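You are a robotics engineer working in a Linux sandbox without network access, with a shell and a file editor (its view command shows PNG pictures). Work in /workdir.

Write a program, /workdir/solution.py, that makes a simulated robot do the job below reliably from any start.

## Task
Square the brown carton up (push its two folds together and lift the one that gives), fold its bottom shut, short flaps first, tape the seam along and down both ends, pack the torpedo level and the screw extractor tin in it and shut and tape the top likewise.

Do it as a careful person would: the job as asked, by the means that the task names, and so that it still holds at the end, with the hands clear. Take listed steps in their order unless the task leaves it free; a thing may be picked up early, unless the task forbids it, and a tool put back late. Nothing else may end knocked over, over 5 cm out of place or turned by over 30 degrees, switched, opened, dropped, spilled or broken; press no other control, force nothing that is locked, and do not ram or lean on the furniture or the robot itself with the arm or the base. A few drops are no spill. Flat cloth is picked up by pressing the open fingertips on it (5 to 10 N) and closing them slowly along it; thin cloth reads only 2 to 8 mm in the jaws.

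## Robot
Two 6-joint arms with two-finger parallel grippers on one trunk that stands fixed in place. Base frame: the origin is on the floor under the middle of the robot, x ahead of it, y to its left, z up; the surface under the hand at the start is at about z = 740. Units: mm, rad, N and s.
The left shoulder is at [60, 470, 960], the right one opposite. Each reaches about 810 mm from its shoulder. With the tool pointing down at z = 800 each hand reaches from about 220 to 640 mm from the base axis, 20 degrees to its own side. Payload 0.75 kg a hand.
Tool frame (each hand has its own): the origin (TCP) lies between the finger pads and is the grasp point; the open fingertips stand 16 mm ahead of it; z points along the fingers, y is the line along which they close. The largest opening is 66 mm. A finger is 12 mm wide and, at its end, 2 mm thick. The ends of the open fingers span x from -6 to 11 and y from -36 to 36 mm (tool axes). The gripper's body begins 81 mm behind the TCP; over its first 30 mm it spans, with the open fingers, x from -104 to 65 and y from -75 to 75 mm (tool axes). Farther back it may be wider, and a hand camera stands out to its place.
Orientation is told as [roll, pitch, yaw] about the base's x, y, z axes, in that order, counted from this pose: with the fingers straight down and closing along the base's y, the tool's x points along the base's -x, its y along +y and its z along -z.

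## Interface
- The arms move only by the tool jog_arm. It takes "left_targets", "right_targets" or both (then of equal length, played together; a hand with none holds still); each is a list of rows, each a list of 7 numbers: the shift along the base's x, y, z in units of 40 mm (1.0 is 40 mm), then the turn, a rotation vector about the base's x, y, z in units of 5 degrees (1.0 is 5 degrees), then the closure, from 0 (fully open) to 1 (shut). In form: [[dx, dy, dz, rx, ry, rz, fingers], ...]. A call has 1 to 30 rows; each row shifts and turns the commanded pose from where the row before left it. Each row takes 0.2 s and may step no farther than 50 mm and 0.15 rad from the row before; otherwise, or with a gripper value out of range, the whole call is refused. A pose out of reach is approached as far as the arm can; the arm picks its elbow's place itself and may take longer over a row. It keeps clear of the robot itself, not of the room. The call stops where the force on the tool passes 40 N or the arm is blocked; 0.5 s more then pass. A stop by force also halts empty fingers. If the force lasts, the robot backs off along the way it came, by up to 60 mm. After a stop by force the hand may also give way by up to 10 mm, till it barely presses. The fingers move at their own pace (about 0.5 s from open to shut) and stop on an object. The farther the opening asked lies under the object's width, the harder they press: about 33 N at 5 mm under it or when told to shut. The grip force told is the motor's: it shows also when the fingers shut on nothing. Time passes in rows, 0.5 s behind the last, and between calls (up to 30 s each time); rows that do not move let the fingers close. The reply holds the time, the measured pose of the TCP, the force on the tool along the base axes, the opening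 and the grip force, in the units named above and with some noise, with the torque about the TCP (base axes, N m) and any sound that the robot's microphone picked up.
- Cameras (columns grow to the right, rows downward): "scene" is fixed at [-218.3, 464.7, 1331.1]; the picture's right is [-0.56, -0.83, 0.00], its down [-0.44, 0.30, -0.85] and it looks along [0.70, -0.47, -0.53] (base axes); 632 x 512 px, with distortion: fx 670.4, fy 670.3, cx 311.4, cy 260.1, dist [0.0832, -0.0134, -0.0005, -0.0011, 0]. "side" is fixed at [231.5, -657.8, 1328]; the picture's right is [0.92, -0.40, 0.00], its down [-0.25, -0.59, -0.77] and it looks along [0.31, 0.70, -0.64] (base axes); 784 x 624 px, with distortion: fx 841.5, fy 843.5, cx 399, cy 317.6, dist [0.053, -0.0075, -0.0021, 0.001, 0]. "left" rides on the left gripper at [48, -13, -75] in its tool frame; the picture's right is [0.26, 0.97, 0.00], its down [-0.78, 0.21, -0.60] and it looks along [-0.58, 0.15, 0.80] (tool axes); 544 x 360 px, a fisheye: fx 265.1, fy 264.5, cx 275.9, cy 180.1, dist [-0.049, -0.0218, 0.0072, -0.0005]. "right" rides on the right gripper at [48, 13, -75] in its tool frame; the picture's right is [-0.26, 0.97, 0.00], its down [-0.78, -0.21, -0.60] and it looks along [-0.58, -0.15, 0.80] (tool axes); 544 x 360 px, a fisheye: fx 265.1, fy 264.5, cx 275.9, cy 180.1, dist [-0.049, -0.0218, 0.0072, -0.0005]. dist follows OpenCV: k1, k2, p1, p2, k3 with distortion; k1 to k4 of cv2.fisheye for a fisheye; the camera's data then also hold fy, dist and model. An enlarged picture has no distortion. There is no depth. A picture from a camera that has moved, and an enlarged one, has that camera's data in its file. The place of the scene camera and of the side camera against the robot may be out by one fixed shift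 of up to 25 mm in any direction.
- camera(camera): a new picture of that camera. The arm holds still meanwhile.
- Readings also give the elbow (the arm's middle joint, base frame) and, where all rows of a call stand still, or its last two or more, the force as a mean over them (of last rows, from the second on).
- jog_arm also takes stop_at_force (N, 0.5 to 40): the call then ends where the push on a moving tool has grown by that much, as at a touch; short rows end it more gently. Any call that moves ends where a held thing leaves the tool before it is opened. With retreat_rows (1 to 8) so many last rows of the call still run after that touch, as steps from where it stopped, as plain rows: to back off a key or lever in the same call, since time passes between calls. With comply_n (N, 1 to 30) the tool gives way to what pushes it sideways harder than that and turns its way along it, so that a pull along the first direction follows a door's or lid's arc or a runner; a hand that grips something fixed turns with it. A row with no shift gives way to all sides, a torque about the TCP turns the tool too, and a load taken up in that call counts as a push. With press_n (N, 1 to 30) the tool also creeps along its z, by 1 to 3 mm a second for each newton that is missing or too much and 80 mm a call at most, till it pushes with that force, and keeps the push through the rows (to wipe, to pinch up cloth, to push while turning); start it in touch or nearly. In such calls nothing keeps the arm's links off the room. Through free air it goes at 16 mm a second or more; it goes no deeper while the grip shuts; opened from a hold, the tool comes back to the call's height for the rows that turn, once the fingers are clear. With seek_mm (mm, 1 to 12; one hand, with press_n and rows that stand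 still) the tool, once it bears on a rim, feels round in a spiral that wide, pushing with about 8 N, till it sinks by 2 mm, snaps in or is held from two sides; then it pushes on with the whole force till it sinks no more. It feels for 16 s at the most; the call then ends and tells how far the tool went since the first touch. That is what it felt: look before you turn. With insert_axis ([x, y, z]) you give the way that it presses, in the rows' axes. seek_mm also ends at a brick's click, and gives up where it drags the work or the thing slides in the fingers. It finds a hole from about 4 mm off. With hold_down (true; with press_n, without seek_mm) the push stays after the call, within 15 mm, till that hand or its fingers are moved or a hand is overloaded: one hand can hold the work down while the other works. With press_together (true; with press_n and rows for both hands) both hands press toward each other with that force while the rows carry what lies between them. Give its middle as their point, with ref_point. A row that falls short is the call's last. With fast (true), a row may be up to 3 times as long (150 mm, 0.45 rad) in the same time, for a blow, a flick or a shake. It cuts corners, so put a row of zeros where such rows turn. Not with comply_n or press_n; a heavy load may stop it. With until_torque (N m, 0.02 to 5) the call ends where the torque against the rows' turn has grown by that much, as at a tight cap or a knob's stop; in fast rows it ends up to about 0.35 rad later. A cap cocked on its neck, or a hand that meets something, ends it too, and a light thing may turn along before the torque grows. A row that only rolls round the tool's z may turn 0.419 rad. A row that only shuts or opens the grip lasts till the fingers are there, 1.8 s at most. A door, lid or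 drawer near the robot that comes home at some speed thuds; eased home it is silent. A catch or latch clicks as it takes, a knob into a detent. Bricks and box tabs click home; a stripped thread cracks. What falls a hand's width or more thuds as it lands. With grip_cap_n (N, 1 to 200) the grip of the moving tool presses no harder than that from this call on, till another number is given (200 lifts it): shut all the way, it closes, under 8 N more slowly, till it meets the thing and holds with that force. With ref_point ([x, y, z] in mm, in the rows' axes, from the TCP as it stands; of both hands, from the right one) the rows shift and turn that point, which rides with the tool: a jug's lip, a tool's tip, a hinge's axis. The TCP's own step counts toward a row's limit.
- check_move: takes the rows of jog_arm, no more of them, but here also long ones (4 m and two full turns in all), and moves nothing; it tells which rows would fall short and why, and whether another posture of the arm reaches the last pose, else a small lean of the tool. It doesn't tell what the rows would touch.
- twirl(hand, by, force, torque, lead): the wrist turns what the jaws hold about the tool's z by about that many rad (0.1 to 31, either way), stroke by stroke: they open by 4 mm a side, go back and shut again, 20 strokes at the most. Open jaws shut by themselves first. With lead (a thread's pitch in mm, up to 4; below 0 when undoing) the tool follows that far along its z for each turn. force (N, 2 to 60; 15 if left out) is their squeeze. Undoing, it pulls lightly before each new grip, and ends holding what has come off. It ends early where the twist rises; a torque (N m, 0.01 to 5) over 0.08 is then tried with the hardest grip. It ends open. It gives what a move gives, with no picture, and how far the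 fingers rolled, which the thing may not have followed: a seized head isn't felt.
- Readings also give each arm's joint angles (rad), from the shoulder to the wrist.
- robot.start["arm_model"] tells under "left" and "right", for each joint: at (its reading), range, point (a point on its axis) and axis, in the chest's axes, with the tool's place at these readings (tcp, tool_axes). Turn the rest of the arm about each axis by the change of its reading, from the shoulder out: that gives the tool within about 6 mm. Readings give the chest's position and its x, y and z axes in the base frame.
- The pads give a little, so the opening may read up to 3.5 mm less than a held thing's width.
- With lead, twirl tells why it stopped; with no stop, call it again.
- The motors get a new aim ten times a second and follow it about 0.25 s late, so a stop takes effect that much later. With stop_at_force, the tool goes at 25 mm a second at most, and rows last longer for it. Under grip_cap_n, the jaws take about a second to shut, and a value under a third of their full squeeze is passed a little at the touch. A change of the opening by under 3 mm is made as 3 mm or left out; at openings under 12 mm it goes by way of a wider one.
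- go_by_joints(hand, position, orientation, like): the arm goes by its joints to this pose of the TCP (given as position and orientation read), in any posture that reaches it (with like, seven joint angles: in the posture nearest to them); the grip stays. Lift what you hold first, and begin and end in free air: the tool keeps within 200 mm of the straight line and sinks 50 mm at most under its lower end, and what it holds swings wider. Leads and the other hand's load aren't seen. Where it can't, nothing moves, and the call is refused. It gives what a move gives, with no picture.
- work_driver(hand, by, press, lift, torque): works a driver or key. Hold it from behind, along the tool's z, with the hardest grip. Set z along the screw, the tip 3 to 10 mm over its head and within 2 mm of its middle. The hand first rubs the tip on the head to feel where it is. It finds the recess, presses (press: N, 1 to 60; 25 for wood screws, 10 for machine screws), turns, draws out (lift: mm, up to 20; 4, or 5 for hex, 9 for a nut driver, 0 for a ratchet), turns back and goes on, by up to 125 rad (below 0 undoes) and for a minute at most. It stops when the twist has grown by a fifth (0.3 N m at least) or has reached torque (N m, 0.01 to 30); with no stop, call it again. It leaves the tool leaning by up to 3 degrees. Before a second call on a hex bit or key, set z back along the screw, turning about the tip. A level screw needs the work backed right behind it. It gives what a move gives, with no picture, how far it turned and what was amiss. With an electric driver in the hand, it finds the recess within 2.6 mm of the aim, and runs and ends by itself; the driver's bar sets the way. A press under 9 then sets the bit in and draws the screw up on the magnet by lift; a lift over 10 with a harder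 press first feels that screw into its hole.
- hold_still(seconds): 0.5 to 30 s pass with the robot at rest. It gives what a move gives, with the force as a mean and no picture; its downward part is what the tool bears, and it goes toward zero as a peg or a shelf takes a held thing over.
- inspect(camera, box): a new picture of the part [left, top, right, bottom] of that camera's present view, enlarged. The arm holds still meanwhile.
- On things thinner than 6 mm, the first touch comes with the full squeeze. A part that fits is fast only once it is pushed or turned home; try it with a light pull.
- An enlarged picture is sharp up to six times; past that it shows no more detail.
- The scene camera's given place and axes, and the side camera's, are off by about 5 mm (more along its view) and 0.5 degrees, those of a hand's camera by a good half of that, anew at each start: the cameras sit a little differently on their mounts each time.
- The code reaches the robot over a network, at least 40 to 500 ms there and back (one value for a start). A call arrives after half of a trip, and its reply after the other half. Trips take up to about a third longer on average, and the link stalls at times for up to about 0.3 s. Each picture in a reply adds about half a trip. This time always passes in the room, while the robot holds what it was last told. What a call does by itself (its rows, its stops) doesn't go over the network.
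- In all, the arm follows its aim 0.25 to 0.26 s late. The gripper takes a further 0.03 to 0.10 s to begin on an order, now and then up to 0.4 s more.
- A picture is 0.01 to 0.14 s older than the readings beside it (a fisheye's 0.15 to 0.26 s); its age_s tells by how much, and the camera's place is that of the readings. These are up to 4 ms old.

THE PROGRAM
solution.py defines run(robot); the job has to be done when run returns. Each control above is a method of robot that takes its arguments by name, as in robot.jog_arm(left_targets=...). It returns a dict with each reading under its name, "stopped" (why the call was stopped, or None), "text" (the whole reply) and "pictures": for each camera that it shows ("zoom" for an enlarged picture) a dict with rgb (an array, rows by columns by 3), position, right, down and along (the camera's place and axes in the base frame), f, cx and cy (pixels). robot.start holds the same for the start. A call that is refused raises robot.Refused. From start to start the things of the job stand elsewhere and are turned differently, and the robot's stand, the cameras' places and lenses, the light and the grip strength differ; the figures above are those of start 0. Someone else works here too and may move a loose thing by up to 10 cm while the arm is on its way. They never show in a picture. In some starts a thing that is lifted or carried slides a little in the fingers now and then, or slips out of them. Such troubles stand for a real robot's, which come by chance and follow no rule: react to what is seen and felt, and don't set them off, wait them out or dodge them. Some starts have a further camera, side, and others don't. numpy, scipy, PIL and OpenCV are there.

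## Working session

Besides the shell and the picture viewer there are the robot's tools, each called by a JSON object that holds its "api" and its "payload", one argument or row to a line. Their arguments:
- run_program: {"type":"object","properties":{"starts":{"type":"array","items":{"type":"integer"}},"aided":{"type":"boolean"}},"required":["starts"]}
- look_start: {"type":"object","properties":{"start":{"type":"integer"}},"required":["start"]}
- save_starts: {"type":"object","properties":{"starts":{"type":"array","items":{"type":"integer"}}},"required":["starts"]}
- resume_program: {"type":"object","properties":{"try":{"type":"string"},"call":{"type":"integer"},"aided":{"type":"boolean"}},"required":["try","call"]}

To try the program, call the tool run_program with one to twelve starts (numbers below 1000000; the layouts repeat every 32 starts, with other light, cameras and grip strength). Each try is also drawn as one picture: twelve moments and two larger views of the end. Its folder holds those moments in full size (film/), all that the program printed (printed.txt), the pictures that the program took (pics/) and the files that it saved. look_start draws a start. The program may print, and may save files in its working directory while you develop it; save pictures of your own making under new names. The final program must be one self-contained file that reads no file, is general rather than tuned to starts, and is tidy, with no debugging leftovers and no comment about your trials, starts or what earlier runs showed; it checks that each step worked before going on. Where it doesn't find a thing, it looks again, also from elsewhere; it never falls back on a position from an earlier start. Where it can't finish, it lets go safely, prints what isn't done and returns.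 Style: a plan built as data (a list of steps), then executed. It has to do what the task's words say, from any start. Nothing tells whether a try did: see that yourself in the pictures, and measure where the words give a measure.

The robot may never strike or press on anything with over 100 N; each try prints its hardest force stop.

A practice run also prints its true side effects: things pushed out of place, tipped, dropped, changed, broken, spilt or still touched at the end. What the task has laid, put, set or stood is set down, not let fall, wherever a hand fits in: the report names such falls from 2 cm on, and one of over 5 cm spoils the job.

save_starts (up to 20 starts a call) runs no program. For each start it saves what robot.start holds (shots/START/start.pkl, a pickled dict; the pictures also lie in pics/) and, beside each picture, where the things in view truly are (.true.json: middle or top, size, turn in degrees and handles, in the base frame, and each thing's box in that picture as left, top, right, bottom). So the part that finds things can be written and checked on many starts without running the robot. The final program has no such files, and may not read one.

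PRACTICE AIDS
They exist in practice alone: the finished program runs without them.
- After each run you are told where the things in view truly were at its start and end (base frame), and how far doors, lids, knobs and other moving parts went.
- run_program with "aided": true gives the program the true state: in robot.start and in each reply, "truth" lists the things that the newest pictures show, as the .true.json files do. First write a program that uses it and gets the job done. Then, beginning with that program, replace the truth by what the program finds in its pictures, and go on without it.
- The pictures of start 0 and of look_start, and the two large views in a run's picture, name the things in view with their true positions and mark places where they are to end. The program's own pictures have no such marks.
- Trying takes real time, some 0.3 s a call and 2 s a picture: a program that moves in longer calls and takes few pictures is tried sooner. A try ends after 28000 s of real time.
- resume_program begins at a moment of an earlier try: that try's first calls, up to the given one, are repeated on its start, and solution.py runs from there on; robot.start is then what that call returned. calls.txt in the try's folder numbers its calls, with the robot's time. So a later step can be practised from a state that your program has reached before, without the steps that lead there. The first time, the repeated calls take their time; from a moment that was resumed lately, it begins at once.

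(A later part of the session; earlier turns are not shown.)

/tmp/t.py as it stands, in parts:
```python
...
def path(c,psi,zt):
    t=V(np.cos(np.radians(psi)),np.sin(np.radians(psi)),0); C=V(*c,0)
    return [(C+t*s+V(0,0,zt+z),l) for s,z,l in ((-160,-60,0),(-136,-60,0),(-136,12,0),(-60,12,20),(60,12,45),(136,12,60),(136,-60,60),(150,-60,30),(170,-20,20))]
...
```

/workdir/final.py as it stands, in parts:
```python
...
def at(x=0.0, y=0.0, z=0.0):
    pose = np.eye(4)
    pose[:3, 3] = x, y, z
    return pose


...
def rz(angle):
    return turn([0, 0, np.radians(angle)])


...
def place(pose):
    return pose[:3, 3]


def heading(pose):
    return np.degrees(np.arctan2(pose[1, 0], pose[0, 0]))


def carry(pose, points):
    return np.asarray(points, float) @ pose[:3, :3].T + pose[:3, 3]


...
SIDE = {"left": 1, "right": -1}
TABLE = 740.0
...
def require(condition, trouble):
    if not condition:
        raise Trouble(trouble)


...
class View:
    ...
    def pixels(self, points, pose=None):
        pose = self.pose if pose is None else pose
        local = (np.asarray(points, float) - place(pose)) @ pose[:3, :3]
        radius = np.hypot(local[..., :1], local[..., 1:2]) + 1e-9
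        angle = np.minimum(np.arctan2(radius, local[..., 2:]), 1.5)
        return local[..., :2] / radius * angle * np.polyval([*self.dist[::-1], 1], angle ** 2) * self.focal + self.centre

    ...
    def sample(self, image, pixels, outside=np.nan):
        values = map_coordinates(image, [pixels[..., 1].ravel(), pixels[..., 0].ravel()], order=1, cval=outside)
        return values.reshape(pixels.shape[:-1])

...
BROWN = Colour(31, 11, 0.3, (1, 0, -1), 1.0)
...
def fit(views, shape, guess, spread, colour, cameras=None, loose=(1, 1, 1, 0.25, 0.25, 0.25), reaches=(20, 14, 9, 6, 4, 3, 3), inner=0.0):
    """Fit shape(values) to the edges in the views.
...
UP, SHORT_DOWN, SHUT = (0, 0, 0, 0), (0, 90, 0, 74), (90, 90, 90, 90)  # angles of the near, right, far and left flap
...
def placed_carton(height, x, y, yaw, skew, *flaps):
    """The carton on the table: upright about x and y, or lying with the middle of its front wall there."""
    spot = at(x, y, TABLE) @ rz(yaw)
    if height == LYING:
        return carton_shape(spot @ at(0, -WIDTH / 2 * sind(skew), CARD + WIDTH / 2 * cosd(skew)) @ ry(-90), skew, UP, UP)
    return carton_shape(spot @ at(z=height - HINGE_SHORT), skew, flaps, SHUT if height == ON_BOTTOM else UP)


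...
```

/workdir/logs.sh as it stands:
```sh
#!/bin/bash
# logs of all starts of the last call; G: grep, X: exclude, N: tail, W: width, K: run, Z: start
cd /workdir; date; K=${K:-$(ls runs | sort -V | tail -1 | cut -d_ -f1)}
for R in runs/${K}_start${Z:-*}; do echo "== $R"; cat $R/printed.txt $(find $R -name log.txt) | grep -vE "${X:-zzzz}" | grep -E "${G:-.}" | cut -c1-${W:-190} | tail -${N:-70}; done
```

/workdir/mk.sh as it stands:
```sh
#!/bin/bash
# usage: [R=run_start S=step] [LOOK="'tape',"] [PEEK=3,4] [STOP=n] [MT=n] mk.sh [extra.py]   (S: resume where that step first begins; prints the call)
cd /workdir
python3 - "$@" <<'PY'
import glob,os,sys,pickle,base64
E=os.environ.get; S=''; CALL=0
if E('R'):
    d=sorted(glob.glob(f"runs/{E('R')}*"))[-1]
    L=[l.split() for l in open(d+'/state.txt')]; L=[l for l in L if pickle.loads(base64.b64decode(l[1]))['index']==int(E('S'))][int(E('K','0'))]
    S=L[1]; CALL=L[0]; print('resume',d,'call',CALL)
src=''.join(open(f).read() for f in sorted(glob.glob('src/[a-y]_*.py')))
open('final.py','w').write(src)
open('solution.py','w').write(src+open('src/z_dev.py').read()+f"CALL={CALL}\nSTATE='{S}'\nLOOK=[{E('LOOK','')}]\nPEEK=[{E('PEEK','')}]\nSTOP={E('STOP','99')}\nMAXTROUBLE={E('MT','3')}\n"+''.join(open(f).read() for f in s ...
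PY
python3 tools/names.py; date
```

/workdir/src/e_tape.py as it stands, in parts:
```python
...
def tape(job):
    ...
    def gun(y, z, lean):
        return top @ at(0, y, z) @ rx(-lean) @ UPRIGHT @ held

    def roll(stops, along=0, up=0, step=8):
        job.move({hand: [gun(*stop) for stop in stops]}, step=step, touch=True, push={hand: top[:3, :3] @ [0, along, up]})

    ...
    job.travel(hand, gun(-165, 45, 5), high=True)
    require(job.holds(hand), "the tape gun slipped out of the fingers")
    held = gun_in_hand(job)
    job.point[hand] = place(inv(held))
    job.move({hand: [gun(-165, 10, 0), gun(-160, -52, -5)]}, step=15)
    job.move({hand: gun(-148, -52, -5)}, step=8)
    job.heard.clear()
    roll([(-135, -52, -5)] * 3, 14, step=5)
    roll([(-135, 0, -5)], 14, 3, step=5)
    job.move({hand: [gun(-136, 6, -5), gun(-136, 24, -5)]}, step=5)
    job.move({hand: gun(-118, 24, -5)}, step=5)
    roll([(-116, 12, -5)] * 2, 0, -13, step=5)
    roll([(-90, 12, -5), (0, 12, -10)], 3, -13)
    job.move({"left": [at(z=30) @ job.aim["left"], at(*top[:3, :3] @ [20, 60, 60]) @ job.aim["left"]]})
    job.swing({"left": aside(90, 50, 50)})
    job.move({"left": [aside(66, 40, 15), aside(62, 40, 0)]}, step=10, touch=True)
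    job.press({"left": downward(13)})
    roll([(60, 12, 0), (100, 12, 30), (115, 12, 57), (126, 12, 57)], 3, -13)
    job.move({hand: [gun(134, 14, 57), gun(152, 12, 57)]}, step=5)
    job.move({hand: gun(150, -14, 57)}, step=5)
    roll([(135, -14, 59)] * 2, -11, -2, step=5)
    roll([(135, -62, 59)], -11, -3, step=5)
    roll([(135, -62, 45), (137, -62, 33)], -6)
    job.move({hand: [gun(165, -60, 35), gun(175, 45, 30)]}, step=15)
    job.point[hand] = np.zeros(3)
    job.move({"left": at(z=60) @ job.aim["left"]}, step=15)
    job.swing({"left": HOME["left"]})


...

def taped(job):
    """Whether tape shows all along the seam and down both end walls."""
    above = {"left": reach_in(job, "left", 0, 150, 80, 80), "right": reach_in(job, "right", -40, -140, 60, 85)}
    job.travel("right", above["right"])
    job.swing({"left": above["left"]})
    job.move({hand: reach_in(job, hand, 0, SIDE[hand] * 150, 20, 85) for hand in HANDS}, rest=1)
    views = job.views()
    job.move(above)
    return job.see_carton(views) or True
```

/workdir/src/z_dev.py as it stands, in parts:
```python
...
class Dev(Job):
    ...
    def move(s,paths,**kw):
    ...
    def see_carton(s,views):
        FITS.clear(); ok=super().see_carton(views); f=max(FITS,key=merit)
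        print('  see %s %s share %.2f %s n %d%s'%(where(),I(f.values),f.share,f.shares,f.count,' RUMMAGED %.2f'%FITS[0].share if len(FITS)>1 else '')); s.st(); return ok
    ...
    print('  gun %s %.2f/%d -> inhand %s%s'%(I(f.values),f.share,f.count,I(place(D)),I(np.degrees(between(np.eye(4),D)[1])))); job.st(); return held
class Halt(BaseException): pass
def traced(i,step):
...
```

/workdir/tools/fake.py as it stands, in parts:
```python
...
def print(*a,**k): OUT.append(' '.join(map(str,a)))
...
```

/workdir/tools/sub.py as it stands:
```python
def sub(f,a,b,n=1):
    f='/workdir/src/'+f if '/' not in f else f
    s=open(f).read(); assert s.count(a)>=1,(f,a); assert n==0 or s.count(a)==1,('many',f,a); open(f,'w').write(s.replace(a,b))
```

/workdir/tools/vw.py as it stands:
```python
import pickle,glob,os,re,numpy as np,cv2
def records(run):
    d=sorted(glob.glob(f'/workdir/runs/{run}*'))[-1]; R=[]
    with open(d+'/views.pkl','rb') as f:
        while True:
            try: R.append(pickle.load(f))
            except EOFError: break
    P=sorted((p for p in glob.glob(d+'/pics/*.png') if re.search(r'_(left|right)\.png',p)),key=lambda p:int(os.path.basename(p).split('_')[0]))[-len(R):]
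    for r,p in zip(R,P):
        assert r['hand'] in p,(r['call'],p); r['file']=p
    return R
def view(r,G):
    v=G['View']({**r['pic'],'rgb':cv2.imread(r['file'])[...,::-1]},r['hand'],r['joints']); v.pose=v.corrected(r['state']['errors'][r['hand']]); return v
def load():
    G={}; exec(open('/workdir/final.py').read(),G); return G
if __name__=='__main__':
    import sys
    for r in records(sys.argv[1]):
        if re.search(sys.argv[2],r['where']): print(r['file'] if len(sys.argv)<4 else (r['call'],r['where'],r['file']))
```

View /tmp/m.png

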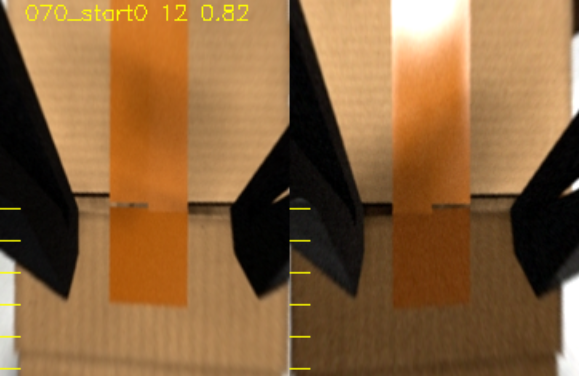

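```bash
cd /workdir && cat > tools/tapecheck.py <<'E'
import sys; sys.path.insert(0,'/workdir/tools')
from vw import *
G=load(); globals().update({k:G[k] for k in ('at','carry','rz','Job','placed_carton','fit','BROWN','heading','place','TABLE','SHUT')})
for run in sys.argv[1:]:
    R=[r for r in records(run) if 'taped' in r['where']]
    for a,b in zip(R[::2],R[1::2]):
        V=[view(a,G),view(b,G)]; S=a['state']; c=S['carton']
        f=fit(V,lambda v:placed_carton(S['height'],*v),[*place(c)[:2],heading(c),0,*SHUT],[20,20,6,3,3,3,3,3],BROWN,inner=0.3)
        rim=at(*f.values[:2],TABLE+S['height'])@rz(f.values[2])
        for v in V:
            s=1 if v.hand=='left' else -1
            o=[]
            for t in (-230,-190,-150,-110,-90,-70,-50,-30,-12,12,30,48,75):
                def band(xs):
                    T,X=np.meshgrid(t+np.array([-4,0,4.]),xs)
                    P=np.stack([X,s*np.minimum(123.7+T,123.7),6-np.maximum(T,0)],-1); px=v.pixels(carry(rim,P))
                    rgb=np.stack([v.sample(v.rgb[...,c],px) for c in range(3)],-1)[v.sample(v.hidden,px,1)<0.5]
                    return np.median(rgb,axis=0) if len(rgb) else np.full(3,np.nan)
                m,r=band([-10,-5,5,10.]),band([-42,-36,36,42.])
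                o.append('%3.0f/%3.0f %s'%(100*(1-m[2]/m[0]),100*(1-r[2]/r[0]),'G' if m[0]>1.2*r[0] else ' '))
            print(run[:3],S['index'],v.hand[0],''.join(o))
E
python3 tools/tapecheck.py 068_start0 070_start0 2>&1 | grep -v Warn
```

```text
068 12 l  64/ 48 G 69/ 49   73/ 49   77/ 49   78/ 49   79/ 49   80/ 49   80/ 51   79/ 49   93/ 51   93/ 52   93/ 52   51/ 52  
068 12 r  21/ 44 G 39/ 44 G 40/ 45 G 24/ 45 G 16/ 46 G 22/ 46 G 41/ 47 G 61/ 49 G 72/ 49 Gnan/ 60   86/ 60   60/ 60   59/ 59  
068 22 l  63/ 42   69/ 48   72/ 48   76/ 49   78/ 48   79/ 48   80/ 49   81/ 49   80/ 48   91/ 53   90/ 53   90/ 53   88/ 55  
068 22 r  22/ 44 G 38/ 45 G 43/ 45 G 18/ 46 G 24/ 47 G 39/ 48 G 57/ 49 G 70/ 50 Gnan/ 51   81/ 60   83/ 62   86/ 62   86/ 67  
070 12 l  58/ 49   69/ 50   74/ 49   81/ 48   85/ 49   87/ 49   88/ 50   83/ 50   81/ 49   92/ 52   92/ 53   91/ 52   52/ 52  
070 12 r  -2/ 45 G -2/ 48 G  4/ 47 G 28/ 47 G 64/ 47   79/ 48   83/ 48   84/ 51   83/ 52   89/ 64   87/ 64   87/ 62   63/ 63  
```

```bash
cd /workdir && python3 - <<'E'
import sys; sys.path.insert(0,'tools')
from sub import sub
sub('e_tape.py','roll([(-135, 0, -5)], 14, 3, step=5)','roll([(-135, 5, -5)], 14, 3, step=5)')
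sub('e_tape.py','[gun(-136, 6, -5), gun(-136, 24, -5)]','[gun(-136, 10, -5), gun(-136, 28, -5)]')
sub('e_tape.py','gun(-118, 24, -5)','gun(-120, 24, -5)')
sub('e_tape.py','roll([(-116, 12, -5)] * 2','roll([(-120, 12, -5)] * 2')
sub('e_tape.py','gun(150, -14, 57)','gun(150, -4, 57)')
sub('e_tape.py','''    roll([(135, -14, 59)] * 2, -11, -2, step=5)
    roll([(135, -62, 59)], -11, -3, step=5)
    roll([(135, -62, 45), (137, -62, 33)], -6)
    job.move({hand: [gun(165, -60, 35), gun(175, 45, 30)]}, step=15)''','''    roll([(135, -4, 59)] * 2, -11, -2, step=5)
    roll([(135, -46, 59)], -11, -3, step=5)
    roll([(135, -50, 45), (137, -50, 33)], -6)
    job.move({hand: [gun(165, -50, 35), gun(180, 45, 30)]}, step=15)''')
sub('e_tape.py','''def taped(job):''','''def tape_shows(view, rim, strip):
    """For each y and z on the carton's middle line, whether it is richer in colour than the card beside it, or glossy."""
    def colours(xs):
        pixels = view.pixels(carry(rim, [[(x, y, z) for x in xs] for y, z in strip]))
        return np.stack([view.sample(view.rgb[..., k], pixels, 0.0) + 0.01 for k in (0, 2)])

    red, blue = np.median(colours((-10, -5, 5, 10)), axis=2)
    beside = colours((-42, -36, 36, 42))
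    card_red, card_blue = beside[:, np.arange(len(strip)), beside[0].argmax(axis=1)]
    return (red > 0.5 * card_red) & ((card_blue / card_red - blue / red > 0.12) | (red + blue > 1.25 * (card_red + card_blue)))


def taped(job):''')
sub('e_tape.py','''    return job.see_carton(views) or True
''','''    require(job.see_carton(views), "the carton is not to be seen")
    seam = np.any([tape_shows(view, job.rim(), [(y, 6) for y in range(-110, 111, 20)]) for view in views], axis=0)
    ends = [tape_shows(view, job.rim(), [(SIDE[view.hand] * 123.7, z) for z in (-7, -24, -42)]) for view in views]
    return seam.all() and np.all(ends)
''')
s=open('src/z_dev.py').read()
s=s.replace("class Halt(BaseException)","""_shows=tape_shows
def tape_shows(view,rim,strip):
    r=_shows(view,rim,strip); print('  tape',view.hand,''.join('#' if x else '.' for x in r)); return r
class Halt(BaseException)""")
open('src/z_dev.py','w').write(s)
E
PEEK=5,7,9,11,14,16,17,19,21,24 MT=4 ./mk.sh; cat > tools/tapecheck.py <<'E'
import sys; sys.path.insert(0,'/workdir/tools')
from vw import *
G=load(); globals().update({k:G[k] for k in ('at','carry','rz','Job','placed_carton','fit','BROWN','heading','place','TABLE','SHUT','tape_shows','SIDE')})
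for run in sys.argv[1:]:
    R=[r for r in records(run) if 'taped' in r['where']]
    for a,b in zip(R[::2],R[1::2]):
        V=[view(a,G),view(b,G)]; S=a['state']; c=S['carton']
        f=fit(V,lambda v:placed_carton(S['height'],*v),[*place(c)[:2],heading(c),0,*SHUT],[20,20,6,3,3,3,3,3],BROWN,inner=0.3)
        rim=at(*f.values[:2],TABLE+S['height'])@rz(f.values[2]); T=lambda r:''.join('#' if x else '.' for x in r)
        print(run,S['index'],[(T(tape_shows(v,rim,[(y,6) for y in range(-110,111,20)])),T(tape_shows(v,rim,[(SIDE[v.hand]*123.7,z) for z in (-7,-24,-42,-70)])),T(tape_shows(v,rim@at(30),[(y,6) for y in range(-110,111,20)]))) for v in V])
E
python3 tools/tapecheck.py 068_start0 070_start0; nproc
```

```text
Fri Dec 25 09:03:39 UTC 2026
068_start0 12 [('############', '###.', '#........##.'), ('#######.####', '....', '...#......##')]
068_start0 22 [('############', '####', '.........###'), ('.#.####.#.##', '.###', '....##...###')]
070_start0 12 [('.###########', '###.', '#......####.'), ('####.#######', '###.', '#....#####.#')]
2
```

{"api": "run_program", "payload": {
  "starts": [1,2,3,4,5,6],
  "aided": true
}}

```text
start 1: the program ran to its end; ended at 716 s after 386 calls; force stops 0; side effects: none; picture: runs/071_start1/film.png
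truly, at the start (base frame, mm): brown carton middle [370.0, -115.0, 742.0], turned -90.0 degrees; torpedo level middle [346.0, 59.0, 759.0], turned 152.0 degrees; brown carton inside top [325.0, -115.0, 828.0], turned -90.0 degrees; screw extractor tin middle [469.0, 207.0, 755.0], turned -39.0 degrees; brown carton back wall middle [370.0, -285.0, 752.0], turned to 178.0 degrees (shut 90.0, open 0.0); brown carton back bottom flap middle [276.0, -285.0, 752.0], turned to 0.0 degrees (shut 90.0, open 0.0); brown carton right wall middle [370.0, -320.0, 745.0], turned to 2.0 degrees (shut 90.0, open 0.0); brown carton left wall middle [370.0, -80.0, 749.0], turned to 2.0 degrees (shut 90.0, open 0.0); brown carton right bottom flap middle [280.0, -320.0, 745.0], turned to -0.0 degrees (shut 90.0, open 0.0); brown carton back top flap middle [464.0, -285.0, 752.0], turned to 0.0 degrees (shut 90.0, open 0.0); brown carton left bottom flap middle [280.0, -80.0, 749.0], turned to 0.0 degrees (shut 90.0, open 0.0); brown carton front bottom flap middle [276.0, -115.0, 742.0], turned to 0.0 degrees (shut 90.0, open 0.0); brown carton right top flap middle [460.0, -320.0, 745.0], turned to -0.0 degrees (shut 90.0, open 0.0); brown carton left top flap middle [460.0, -80.0, 749.0], turned to 0.0 degrees (shut 90.0, open 0.0); brown carton front top flap middle [464.0, -115.0, 742.0], turned to 0.0 degrees (shut 90.0, open 0.0); red tape gun middle [414.0, -563.0, 769.0], turned 5.0 degrees
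truly, at the end (base frame, mm): brown carton middle [447.0, -40.0, 792.0], turned -27.0 degrees; brown carton back top flap middle [384.0, -154.0, 843.0], turned to 90.1 degrees (shut 90.0, open 0.0); brown carton back wall middle [364.0, -192.0, 792.0], turned to 88.5 degrees (shut 90.0, open 0.0); brown carton right top flap middle [476.0, -151.0, 839.0], turned to 90.0 degrees (shut 90.0, open 0.0); brown carton left top flap middle [335.0, -81.0, 839.0], turned to 90.0 degrees (shut 90.0, open 0.0); brown carton right wall middle [514.0, -172.0, 792.0], turned to 91.5 degrees (shut 90.0, open 0.0); brown carton front top flap middle [428.0, -78.0, 843.0], turned to 90.3 degrees (shut 90.0, open 0.0); red tape gun middle [415.0, -564.0, 769.0], turned 4.0 degrees; brown carton left wall middle [297.0, -60.0, 792.0], turned to 91.5 degrees (shut 90.0, open 0.0); brown carton front bottom flap middle [428.0, -78.0, 742.0], turned to 90.0 degrees (shut 90.0, open 0.0)
truly, parts that move: brown carton back wall turns from 90 (shut) to 0 (open) degrees: 178 at the start, 45 to 178 on the way, 88.5 at the end; brown carton back bottom flap turns from 90 (shut) to 0 (open) degrees: 0 at the start, 0 to 90.3 on the way, 90 at the end; brown carton right wall turns from 90 (shut) to 0 (open) degrees: 2 at the start, 2 to 135 on the way, 91.5 at the end; brown carton left wall turns from 90 (shut) to 0 (open) degrees: 2 at the start, 2 to 135 on the way, 91.5 at the end; brown carton right bottom flap turns from 90 (shut) to 0 (open) degrees: -0 at the start, -0 to 160.2 on the way, 89.8 at the end; brown carton back top flap turns from 90 (shut) to 0 (open) degrees: 0 at the start, -0.7 to 90.3 on the way, 90.1 at the end; brown carton left bottom flap turns from 90 (shut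) to 0 (open) degrees: 0 at the start, 0 to 132.4 on the way, 89.8 at the end; brown carton front bottom flap turns from 90 (shut) to 0 (open) degrees: 0 at the start, 0 to 90.3 on the way, 90 at the end

start 2: the program ran to its end; ended at 824 s after 404 calls; force stops 0; side effects: none; picture: runs/071_start2/film.png
truly, at the start (base frame, mm): torpedo level middle [447.0, 177.0, 759.0], turned 58.0 degrees; brown carton inside top [434.0, -94.0, 828.0], turned -93.0 degrees; screw extractor tin middle [581.0, 135.0, 755.0], turned -61.0 degrees; brown carton front bottom flap middle [385.0, -92.0, 742.0], turned to 0.0 degrees (shut 90.0, open 0.0); brown carton left bottom flap middle [390.0, -57.0, 749.0], turned to 0.0 degrees (shut 90.0, open 0.0); brown carton back bottom flap middle [377.0, -262.0, 752.0], turned to 0.0 degrees (shut 90.0, open 0.0); brown carton right bottom flap middle [379.0, -297.0, 745.0], turned to -0.0 degrees (shut 90.0, open 0.0); brown carton left wall middle [480.0, -61.0, 749.0], turned to 2.0 degrees (shut 90.0, open 0.0); brown carton back wall middle [470.0, -266.0, 752.0], turned to 178.0 degrees (shut 90.0, open 0.0); brown carton right wall middle [469.0, -301.0, 745.0], turned to 2.0 degrees (shut 90.0, open 0.0); brown carton left top flap middle [570.0, -66.0, 749.0], turned to 0.0 degrees (shut 90.0, open 0.0); brown carton front top flap middle [572.0, -101.0, 742.0], turned to 0.0 degrees (shut 90.0, open 0.0); brown carton back top flap middle [564.0, -271.0, 752.0], turned to 0.0 degrees (shut 90.0, open 0.0); brown carton right top flap middle [558.0, -306.0, 745.0], turned to -0.0 degrees (shut 90.0, open 0.0)
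truly, at the end (base frame, mm): brown carton middle [451.0, -37.0, 792.0], turned -26.0 degrees; brown carton back top flap middle [391.0, -152.0, 843.0], turned to 90.1 degrees (shut 90.0, open 0.0); brown carton back wall middle [372.0, -191.0, 792.0], turned to 88.9 degrees (shut 90.0, open 0.0); brown carton right top flap middle [482.0, -148.0, 839.0], turned to 90.4 degrees (shut 90.0, open 0.0); brown carton left top flap middle [340.0, -80.0, 839.0], turned to 90.0 degrees (shut 90.0, open 0.0); brown carton front top flap middle [432.0, -76.0, 843.0], turned to 90.3 degrees (shut 90.0, open 0.0); brown carton right wall middle [521.0, -168.0, 792.0], turned to 91.1 degrees (shut 90.0, open 0.0); brown carton back bottom flap middle [391.0, -152.0, 742.0], turned to 90.0 degrees (shut 90.0, open 0.0); red tape gun middle [532.0, -484.0, 769.0], turned -12.0 degrees; brown carton left wall middle [302.0, -60.0, 792.0], turned to 91.1 degrees (shut 90.0, open 0.0)
truly, parts that move: brown carton front bottom flap turns from 90 (shut) to 0 (open) degrees: 0 at the start, -1.5 to 90.3 on the way, 90 at the end; brown carton left bottom flap turns from 90 (shut) to 0 (open) degrees: 0 at the start, 0 to 125.3 on the way, 89.8 at the end; brown carton back bottom flap turns from 90 (shut) to 0 (open) degrees: 0 at the start, -1.1 to 90.3 on the way, 90 at the end; brown carton right bottom flap turns from 90 (shut) to 0 (open) degrees: -0 at the start, -0 to 162.4 on the way, 89.8 at the end; brown carton left wall turns from 90 (shut) to 0 (open) degrees: 2 at the start, 2 to 135 on the way, 91.1 at the end; brown carton back wall turns from 90 (shut) to 0 (open) degrees: 178 at the start, 45 to 178 on the way, 88.9 at the end; brown carton right wall turns from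 90 (shut) to 0 (open) degrees: 2 at the start, 2 to 135 on the way, 91.1 at the end; brown carton left top flap turns from 90 (shut) to 0 (open) degrees: 0 at the start, 0 to 127 on the way, 90 at the end

start 3: the program ran to its end; ended at 967 s after 454 calls; force stops 0; side effects: none; picture: runs/071_start3/film.png
truly, at the start (base frame, mm): brown carton middle [418.0, -4.0, 742.0], turned -92.0 degrees; torpedo level middle [353.0, 262.0, 759.0], turned 47.0 degrees; brown carton inside top [374.0, -2.0, 828.0], turned -92.0 degrees; screw extractor tin middle [515.0, 284.0, 755.0], turned -47.0 degrees; brown carton back bottom flap middle [318.0, -170.0, 752.0], turned to 0.0 degrees (shut 90.0, open 0.0); brown carton front bottom flap middle [324.0, 0.0, 742.0], turned to 0.0 degrees (shut 90.0, open 0.0); brown carton back wall middle [412.0, -173.0, 752.0], turned to 178.0 degrees (shut 90.0, open 0.0); brown carton left bottom flap middle [330.0, 35.0, 749.0], turned to 0.0 degrees (shut 90.0, open 0.0); brown carton left wall middle [419.0, 31.0, 749.0], turned to 2.0 degrees (shut 90.0, open 0.0); brown carton back top flap middle [505.0, -177.0, 752.0], turned to 0.0 degrees (shut 90.0, open 0.0); brown carton front top flap middle [512.0, -7.0, 742.0], turned to 0.0 degrees (shut 90.0, open 0.0); brown carton left top flap middle [509.0, 28.0, 749.0], turned to 0.0 degrees (shut 90.0, open 0.0); leaflet middle [726.0, -15.0, 873.0], turned -84.0 degrees
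truly, at the end (base frame, mm): brown carton middle [450.0, -39.0, 792.0], turned -27.0 degrees; brown carton back top flap middle [388.0, -154.0, 843.0], turned to 90.1 degrees (shut 90.0, open 0.0); brown carton back wall middle [369.0, -193.0, 792.0], turned to 89.1 degrees (shut 90.0, open 0.0); brown carton right top flap middle [480.0, -151.0, 839.0], turned to 90.0 degrees (shut 90.0, open 0.0); red tape gun middle [470.0, -427.0, 769.0], turned -17.0 degrees; brown carton left top flap middle [339.0, -81.0, 839.0], turned to 90.0 degrees (shut 90.0, open 0.0); brown carton front top flap middle [430.0, -78.0, 843.0], turned to 90.3 degrees (shut 90.0, open 0.0); brown carton right wall middle [518.0, -171.0, 792.0], turned to 90.9 degrees (shut 90.0, open 0.0); brown carton left wall middle [300.0, -61.0, 792.0], turned to 90.9 degrees (shut 90.0, open 0.0)
truly, parts that move: brown carton back bottom flap turns from 90 (shut) to 0 (open) degrees: 0 at the start, 0 to 90.3 on the way, 90 at the end; brown carton front bottom flap turns from 90 (shut) to 0 (open) degrees: 0 at the start, 0 to 90.3 on the way, 90 at the end; brown carton back wall turns from 90 (shut) to 0 (open) degrees: 178 at the start, 45 to 178 on the way, 89.1 at the end; brown carton left bottom flap turns from 90 (shut) to 0 (open) degrees: 0 at the start, 0 to 133.3 on the way, 89.8 at the end; brown carton left wall turns from 90 (shut) to 0 (open) degrees: 2 at the start, 2 to 135 on the way, 90.9 at the end; brown carton back top flap turns from 90 (shut) to 0 (open) degrees: 0 at the start, -1.4 to 90.3 on the way, 90.1 at the end; brown carton front top flap turns from 90 (shut) to 0 (open) degrees: 0 at the start, -1.7 to 90.3 on the way, 90.3 at the end; brown carton left top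 flap turns from 90 (shut) to 0 (open) degrees: 0 at the start, 0 to 128.4 on the way, 90 at the end

start 4: the program ran to its end; ended at 861 s after 447 calls; force stops 0; side effects: none; picture: runs/071_start4/film.png
truly, at the start (base frame, mm): brown carton middle [389.0, -195.0, 742.0], turned -93.0 degrees; torpedo level middle [278.0, 67.0, 759.0], turned -41.0 degrees; brown carton inside top [344.0, -193.0, 828.0], turned -93.0 degrees; screw extractor tin middle [540.0, 95.0, 755.0], turned 148.0 degrees; brown carton back wall middle [380.0, -365.0, 752.0], turned to 178.0 degrees (shut 90.0, open 0.0); brown carton left wall middle [391.0, -160.0, 749.0], turned to 2.0 degrees (shut 90.0, open 0.0); brown carton back top flap middle [474.0, -369.0, 752.0], turned to 0.0 degrees (shut 90.0, open 0.0); brown carton front top flap middle [483.0, -200.0, 742.0], turned to 0.0 degrees (shut 90.0, open 0.0); brown carton left top flap middle [481.0, -164.0, 749.0], turned to 0.0 degrees (shut 90.0, open 0.0); brown carton back bottom flap middle [287.0, -360.0, 752.0], turned to 0.0 degrees (shut 90.0, open 0.0); brown carton front bottom flap middle [295.0, -190.0, 742.0], turned to 0.0 degrees (shut 90.0, open 0.0); brown carton left bottom flap middle [301.0, -155.0, 749.0], turned to 0.0 degrees (shut 90.0, open 0.0); red tape gun middle [481.0, -548.0, 769.0], turned -13.0 degrees; leaflet middle [799.0, -223.0, 873.0], turned -92.0 degrees
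truly, at the end (base frame, mm): brown carton middle [449.0, -31.0, 792.0], turned -27.0 degrees; brown carton back top flap middle [385.0, -145.0, 843.0], turned to 90.1 degrees (shut 90.0, open 0.0); brown carton back wall middle [366.0, -183.0, 792.0], turned to 88.1 degrees (shut 90.0, open 0.0); brown carton right top flap middle [478.0, -141.0, 839.0], turned to 90.0 degrees (shut 90.0, open 0.0); brown carton left top flap middle [336.0, -73.0, 839.0], turned to 90.0 degrees (shut 90.0, open 0.0); brown carton right wall middle [516.0, -162.0, 792.0], turned to 91.9 degrees (shut 90.0, open 0.0); brown carton front top flap middle [430.0, -70.0, 843.0], turned to 90.3 degrees (shut 90.0, open 0.0); red tape gun middle [480.0, -551.0, 769.0], turned -13.0 degrees; brown carton left wall middle [298.0, -53.0, 792.0], turned to 91.9 degrees (shut 90.0, open 0.0)
truly, parts that move: brown carton back wall turns from 90 (shut) to 0 (open) degrees: 178 at the start, 45 to 178 on the way, 88.1 at the end; brown carton left wall turns from 90 (shut) to 0 (open) degrees: 2 at the start, 2 to 135 on the way, 91.9 at the end; brown carton back top flap turns from 90 (shut) to 0 (open) degrees: 0 at the start, -1.4 to 90.3 on the way, 90.1 at the end; brown carton front top flap turns from 90 (shut) to 0 (open) degrees: 0 at the start, -1.6 to 90.3 on the way, 90.3 at the end; brown carton left top flap turns from 90 (shut) to 0 (open) degrees: 0 at the start, 0 to 127 on the way, 90 at the end; brown carton back bottom flap turns from 90 (shut) to 0 (open) degrees: 0 at the start, -0.9 to 90.3 on the way, 90 at the end; brown carton front bottom flap turns from 90 (shut) to 0 (open) degrees: 0 at the start, -1.5 to 90.3 on the way, 90 at the end; brown carton left bottom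 flap turns from 90 (shut) to 0 (open) degrees: 0 at the start, 0 to 127.4 on the way, 89.8 at the end

start 5: the program ran to its end; ended at 681 s after 318 calls; force stops 1, the hardest at 40 N; side effects: pa carton front bottom is still touched; picture: runs/071_start5/film.png
truly, at the start (base frame, mm): brown carton middle [365.0, -68.0, 742.0], turned -104.0 degrees; torpedo level middle [439.0, 254.0, 759.0], turned 108.0 degrees; brown carton inside top [322.0, -57.0, 828.0], turned -104.0 degrees; screw extractor tin middle [275.0, 212.0, 755.0], turned 144.0 degrees; brown carton back wall middle [324.0, -233.0, 752.0], turned to 178.0 degrees (shut 90.0, open 0.0); brown carton back bottom flap middle [233.0, -210.0, 752.0], turned to 0.0 degrees (shut 90.0, open 0.0); brown carton left wall middle [374.0, -34.0, 749.0], turned to 2.0 degrees (shut 90.0, open 0.0); brown carton front bottom flap middle [274.0, -45.0, 742.0], turned to 0.0 degrees (shut 90.0, open 0.0); brown carton left bottom flap middle [287.0, -12.0, 749.0], turned to 0.0 degrees (shut 90.0, open 0.0); brown carton back top flap middle [415.0, -256.0, 752.0], turned to 0.0 degrees (shut 90.0, open 0.0); brown carton front top flap middle [457.0, -91.0, 742.0], turned to 0.0 degrees (shut 90.0, open 0.0); brown carton left top flap middle [461.0, -56.0, 749.0], turned to 0.0 degrees (shut 90.0, open 0.0); leaflet middle [682.0, -158.0, 873.0], turned -98.0 degrees
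truly, at the end (base frame, mm): brown carton middle [295.0, -127.0, 876.0], turned -12.0 degrees; torpedo level middle [550.0, 399.0, 759.0], turned 180.0 degrees; brown carton inside top [313.0, -42.0, 921.0], turned -12.0 degrees; screw extractor tin middle [542.0, 326.0, 755.0], turned 179.0 degrees; brown carton left bottom flap middle [234.0, -23.0, 923.0], turned to 90.0 degrees (shut 90.0, open 0.0); brown carton back bottom flap middle [316.0, 2.0, 927.0], turned to 90.2 degrees (shut 90.0, open 0.0); brown carton left wall middle [191.0, -16.0, 876.0], turned to 92.1 degrees (shut 90.0, open 0.0); red tape gun middle [517.0, -597.0, 769.0], turned 13.0 degrees; brown carton front bottom flap middle [304.0, -85.0, 927.0], turned to 90.3 degrees (shut 90.0, open 0.0); brown carton back wall middle [325.0, 44.0, 876.0], turned to 87.9 degrees (shut 90.0, open 0.0); brown carton right bottom flap middle [387.0, -60.0, 923.0], turned to 90.0 degrees (shut 90.0, open 0.0); brown carton left top flap middle [192.0, -16.0, 787.0], turned to 0.7 degrees (shut 90.0, open 0.0); brown carton back top flap middle [325.0, 44.0, 783.0], turned to 0.4 degrees (shut 90.0, open 0.0); brown carton front top flap middle [295.0, -127.0, 783.0], turned to 0.1 degrees (shut 90.0, open 0.0); brown carton right wall middle [429.0, -67.0, 876.0], turned to 92.1 degrees (shut 90.0, open 0.0); brown carton right top flap middle [429.0, -67.0, 787.0], turned to 0.0 degrees (shut 90.0, open 0.0)
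truly, parts that move: brown carton back wall turns from 90 (shut) to 0 (open) degrees: 178 at the start, 45 to 178 on the way, 87.9 at the end; brown carton back bottom flap turns from 90 (shut) to 0 (open) degrees: 0 at the start, -0.3 to 90.3 on the way, 90.2 at the end; brown carton left wall turns from 90 (shut) to 0 (open) degrees: 2 at the start, 2 to 135 on the way, 92.1 at the end; brown carton front bottom flap turns from 90 (shut) to 0 (open) degrees: 0 at the start, -0.2 to 90.3 on the way, 90.3 at the end; brown carton left bottom flap turns from 90 (shut) to 0 (open) degrees: 0 at the start, 0 to 133.2 on the way, 90 at the end; brown carton back top flap turns from 90 (shut) to 0 (open) degrees: 0 at the start, -1.5 to 4 on the way, 0.4 at the end; brown carton front top flap turns from 90 (shut) to 0 (open) degrees: 0 at the start, -1 to 4 on the way, 0.1 at the end; brown carton left top flap turns from 90 (shut) to 0 (open) degrees: 0 at the start, 0 to 0.7 on the way, 0.7 at the end

start 6: the program ran to its end; ended at 1028 s after 472 calls; force stops 0; side effects: none; picture: runs/071_start6/film.png
truly, at the start (base frame, mm): brown carton middle [461.0, -243.0, 742.0], turned -67.0 degrees; torpedo level middle [358.0, -20.0, 759.0], turned 170.0 degrees; brown carton inside top [420.0, -261.0, 828.0], turned -67.0 degrees; screw extractor tin middle [429.0, 136.0, 755.0], turned -157.0 degrees; brown carton left bottom flap middle [365.0, -246.0, 749.0], turned to 0.0 degrees (shut 90.0, open 0.0); brown carton front bottom flap middle [375.0, -280.0, 742.0], turned to 0.0 degrees (shut 90.0, open 0.0); brown carton left wall middle [448.0, -211.0, 749.0], turned to 2.0 degrees (shut 90.0, open 0.0); brown carton back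 bottom flap middle [440.0, -436.0, 752.0], turned to 0.0 degrees (shut 90.0, open 0.0); brown carton back wall middle [527.0, -400.0, 752.0], turned to 178.0 degrees (shut 90.0, open 0.0); brown carton right bottom flap middle [458.0, -467.0, 745.0], turned to -0.0 degrees (shut 90.0, open 0.0); brown carton left top flap middle [531.0, -176.0, 749.0], turned to 0.0 degrees (shut 90.0, open 0.0); brown carton front top flap middle [548.0, -207.0, 742.0], turned to 0.0 degrees (shut 90.0, open 0.0); brown carton right wall middle [541.0, -433.0, 745.0], turned to 2.0 degrees (shut 90.0, open 0.0); brown carton back top flap middle [614.0, -364.0, 752.0], turned to 0.0 degrees (shut 90.0, open 0.0); brown carton right top flap middle [624.0, -398.0, 745.0], turned to -0.0 degrees (shut 90.0, open 0.0); red tape gun middle [423.0, -650.0, 769.0], turned 19.0 degrees
truly, at the end (base frame, mm): brown carton middle [446.0, -37.0, 792.0], turned -27.0 degrees; brown carton back top flap middle [383.0, -151.0, 843.0], turned to 90.1 degrees (shut 90.0, open 0.0); brown carton back wall middle [364.0, -189.0, 792.0], turned to 88.6 degrees (shut 90.0, open 0.0); brown carton right top flap middle [475.0, -148.0, 839.0], turned to 90.7 degrees (shut 90.0, open 0.0); brown carton left top flap middle [334.0, -78.0, 839.0], turned to 90.0 degrees (shut 90.0, open 0.0); brown carton right wall middle [513.0, -168.0, 792.0], turned to 91.4 degrees (shut 90.0, open 0.0); brown carton front top flap middle [426.0, -75.0, 843.0], turned to 90.3 degrees (shut 90.0, open 0.0); brown carton back bottom flap middle [383.0, -151.0, 742.0], turned to 90.0 degrees (shut 90.0, open 0.0); brown carton left wall middle [296.0, -58.0, 792.0], turned to 91.4 degrees (shut 90.0, open 0.0);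 red tape gun middle [422.0, -650.0, 769.0], turned 20.0 degrees
truly, parts that move: brown carton left bottom flap turns from 90 (shut) to 0 (open) degrees: 0 at the start, 0 to 129 on the way, 89.8 at the end; brown carton front bottom flap turns from 90 (shut) to 0 (open) degrees: 0 at the start, 0 to 90.3 on the way, 90 at the end; brown carton left wall turns from 90 (shut) to 0 (open) degrees: 2 at the start, 2 to 135 on the way, 91.4 at the end; brown carton back bottom flap turns from 90 (shut) to 0 (open) degrees: 0 at the start, 0 to 90.3 on the way, 90 at the end; brown carton back wall turns from 90 (shut) to 0 (open) degrees: 178 at the start, 45 to 178 on the way, 88.6 at the end; brown carton right bottom flap turns from 90 (shut) to 0 (open) degrees: -0 at the start, -0 to 162 on the way, 89.8 at the end; brown carton left top flap turns from 90 (shut) to 0 (open) degrees: 0 at the start, 0 to 126.1 on the way, 90 at the end; brown carton front top flap turns from 90 (shut) to 0 (open) degrees: 0 at the start, -0.9 to 90.3 on the way, 90.3 at the end
```

```bash
cd /workdir && G='TROUBLE|CHECK|END|CRASH|HALT|  tape|RUMM|Not done' N=30 W=170 ./logs.sh
```

```text
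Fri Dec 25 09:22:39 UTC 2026
== runs/071_start1
  tape left .###########
  tape right ####.#######
  tape left ###
  tape right ###
  tape left ############
  tape right ##.#.#######
  tape left ###
  tape right ###
END t=716/801 troubles 0
== runs/071_start2
  tape left ..##########
  tape right ############
  tape left ###
  tape right ###
  tape left .###########
  tape right ############
  tape left ###
  tape right ###
END t=824/877 troubles 0
== runs/071_start3
CHECK FAILED
  tape left .###########
  tape right ####.#######
  tape left ###
  tape right ###
  tape left ############
  tape right ############
  tape left ###
  tape right ###
END t=966/1035 troubles 1
== runs/071_start4
TROUBLE stopped in row 14 (right hand): the arm was blocked; the commanded pose is now the measured one
  see long_flaps:13 (319 -85 65 -2 91 92 91 90) share 0.90 [0.85 0.93] n 178 RUMMAGED 0.48
  tape left .###########
  tape right ##.#.#######
  tape left ###
  tape right ###
  tape left ############
  tape right ##.#.#######
  tape left ###
  tape right ###
END t=860/946 troubles 1
== runs/071_start5
TROUBLE stopped in row 14 (right hand): the arm was blocked; the commanded pose is now the measured one
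TROUBLE stopped in row 13 (right hand): the arm was blocked; the commanded pose is now the measured one
  see long_flaps:13 (316 -46 76 -3 89 92 89 95) share 0.91 [0.82 0.97] n 189 RUMMAGED 0.59
TROUBLE the tape gun can't be gripped where it lies
TROUBLE stopped in row 11 (right hand): the force on the tool passed its limit at 40 N (the readings are from after the stop); t
TROUBLE stopped in row 7 (right hand): the held thing left the tool; the commanded pose is now the measured one
HALT
END t=680/765 troubles 5
== runs/071_start6
CHECK FAILED
CHECK FAILED
CHECK FAILED
  tape left .###########
  tape right ####.#######
  tape left ###
  tape right ###
  tape left .###########
  tape right ############
  tape left ###
  tape right ###
END t=1028/1071 troubles 3
```

```bash
cd /workdir && cat > tools/ctx.sh <<'E'
# ctx.sh run_start pattern before [after] [nth]
cd /workdir; grep -E -m${5:-1} -B${3:-8} -A${4:-1} "$2" runs/$1/log.txt | tail -$((${3:-8}+${4:-1}+1)) | sed -E 's/tilt 90 wall [0-9]+//; s/; the commanded.*//' | cut -c1-${W:-200}
E
chmod +x tools/ctx.sh; tools/ctx.sh 071_start4 TROUBLE 13; echo; tools/ctx.sh 071_start5 TROUBLE 13; echo; tools/ctx.sh 071_start5 TROUBLE 12 1 2; echo; tools/ctx.sh 071_start1 "tape:28" 11 0
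```

```text
m tape:13 #163 | r(603 -401 1320) e(23 -1 -10) F(2 1 -11) w22
m tape:13 #164 | r(459 -392 1168) e(-10 0 9)(-1 5 0) F(8 -1 -5) w22
m tape:13 #165 | r(548 -180 1158) e(-2 1 -4) F(-22 -8 -15) w22
  gun (0 0 -3 38) 0.68/119 -> inhand (-5 0 41)(0 -12 0)
   true (385 -108) 66 z876  bottom 91 91 90 90 top 0 0 3 -1 | inhand (-1 -1 37)(2 -12 0) roller (-37 -162 42) lean 5 side -12 steer 2 #166
m tape:17 #167 | r(573 -190 1059) e(-3 -1 0) F(2 1 4) w22
m tape:18 #168 | r(567 -184 1051) e(2 1 -8) F(21 5 -1) w22
m tape:20 #169 | r(543 -167 1051) e(-11 12 -8)(-1 0 3) F(26 4 -2) w23
m tape:21 #170 | r(542 -161 1120) e(-11 18 3)(1 0 3) F(-1 -3 -11) w23 TEXT heard: rip, rip
m tape:22 #171 | r(557 -179 1149) e(2 0 10) F(-22 -6 -14) w22 TEXT heard: rip
m tape:23 #172 | r(543 -175 1127) e(3 -2 -8) F(21 5 2) w22
m tape:24 #173 | r(540 -177 1124) e(1 -4 0) F(23 5 17) w22
m tape:25 #174 | r(475 -158 1094) e(30 -27 -24)(-7 -7 3) F(-12 -6 -8) w24 TEXT heard: rip TEXT stopped in row 14 (right hand): the arm was blocked
TROUBLE stopped in row 14 (right hand): the arm was blocked
   true (322 -88) 64 z876  bottom 90 90 90 90 top 0 0 1 -1 | inhand (9 1 49)(0 -13 1) roller (-19 -136 -35) lean 0 side -5 steer -4 #175

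m tape:13 #149 | r(598 -398 1321) e(20 -2 -8) F(0 1 -12) w22
m tape:13 #150 | r(469 -397 1169) e(-9 -1 8)(0 6 1) F(8 -1 -4) w22
m tape:13 #151 | r(548 -196 1159) e(-3 0 -3) F(-15 -6 -12) w22
  gun (3 0 2 36) 0.75/57 -> inhand (-8 0 42)(0 -14 0)
   true (389 -111) 63 z876  bottom 90 90 90 90 top 0 0 3 -1 | inhand (-5 0 44)(-1 -14 0) roller (-48 -165 47) lean 6 side -14 steer 0 #152
m tape:17 #153 | r(571 -213 1056) e(-3 -3 0) F(2 1 3) w22
m tape:18 #154 | r(564 -203 1053) e(2 2 -4) F(18 4 -1) w22
m tape:20 #155 | r(538 -186 1047) e(-13 13 -10)(-1 0 3) F(24 2 0) w23
m tape:21 #156 | r(541 -181 1112) e(-11 18 -1)(0 0 3) F(2 -2 -13) w23 TEXT heard: rip, rip
m tape:22 #157 | r(555 -200 1142) e(3 0 5) F(-19 -5 -13) w22
m tape:23 #158 | r(540 -191 1126) e(2 1 -7) F(22 6 3) w22
m tape:24 #159 | r(539 -201 1110) e(1 -9 -11) F(8 0 1) w22 TEXT heard: rip
m tape:25 #160 | r(475 -173 1095) e(30 -29 -21)(-7 -8 3) F(-10 -7 -8) w27 TEXT heard: snap TEXT stopped in row 14 (right hand): the arm was blocked
TROUBLE stopped in row 14 (right hand): the arm was blocked
   true (372 -117) 60 z876  bottom 90 90 90 90 top 0 0 3 -1 | inhand (-4 52 78)(-11 -23 13) roller (-39 -140 -28) lean 16 side -13 steer -13 #161

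m tape:13 #195 | r(495 -412 1176) e(-8 -1 5)(0 6 1) F(9 0 -4) w22
m tape:13 #196 | r(483 -170 1164) e(-2 0 2) F(-15 -10 -15) w22
  gun (1 0 1 35) 0.76/58 -> inhand (-7 0 45)(0 -15 0)
   true (323 -84) 62 z876  bottom 90 90 90 90 top 0 0 0 0 | inhand (-4 0 48)(-2 -15 0) roller (-51 -166 51) lean 6 side -15 steer -0 #197
m tape:17 #198 | r(504 -186 1059) e(-4 -1 0) F(2 2 2) w22
m tape:18 #199 | r(499 -178 1056) e(1 1 -2) F(11 4 -2) w22
m tape:20 #200 | r(475 -160 1050) e(-12 13 -8)(-1 1 3) F(20 4 -4) w23
m tape:21 #201 | r(475 -156 1111) e(-11 17 -5)(0 0 4) F(4 -1 -13) w23 TEXT heard: rip, rip
m tape:22 #202 | r(493 -174 1137) e(6 0 -1) F(-3 -2 -13) w22
m tape:23 #203 | r(472 -164 1132) e(-1 2 -3) F(18 6 2) w22
m tape:24 #204 | r(473 -175 1109) e(0 -9 -13) F(8 0 1) w22 TEXT heard: rip
m tape:25 #205 | r(415 -144 1096) e(34 -27 -21)(-7 -9 3) F(-7 -8 -7) w28 TEXT stopped in row 13 (right hand): the arm was blocked
TROUBLE stopped in row 13 (right hand): the arm was blocked
   true (322 -84) 63 z876  bottom 90 90 90 90 top 0 0 1 -1 | inhand (-3 55 71)(-11 -21 14) roller (-41 -138 -26) lean 17 side -10 steer -10 #206

   true (388 -109) 63 z876  bottom 90 90 90 90 top 0 0 3 0 | inhand (6 -1 -1)(-1 2 0) roller (-1 -166 38) lean 5 side 2 steer -1 #150
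m tape:17 #151 | r(571 -209 1064) e(-3 -3 2) F(3 2 3) w22
m tape:18 #152 | r(563 -198 1055) e(1 2 -8) F(20 6 2) w22
m tape:20 #153 | r(540 -182 1056) e(-11 12 -6)(0 1 3) F(22 2 -3) w23
m tape:21 #154 | r(531 -169 1131) e(-20 24 11)(2 1 2) F(-23 -9 -16) w22 TEXT heard: rip, rip
m tape:22 #155 | r(554 -193 1151) e(2 1 9) F(-25 -8 -19) w22
m tape:23 #156 | r(541 -186 1129) e(3 1 -9) F(26 9 9) w22
m tape:24 #157 | r(536 -189 1126) e(-2 -2 0) F(14 6 16) w22
m tape:25 #158 | r(437 -137 1120) e(-9 1 -2) F(15 6 14) w22 TEXT heard: rip, rip, rip
m tape:26 #159 | l(273 -28 1005) e(2 -1 -4) F(4 -17 1) w66
m tape:27 #160 | l(392 6 993) e(1 4 3) F(-18 14 -3) w66
m tape:28 #161 | l(385 -29 947) e(-2 -3 8) F(7 -6 11) w66
```

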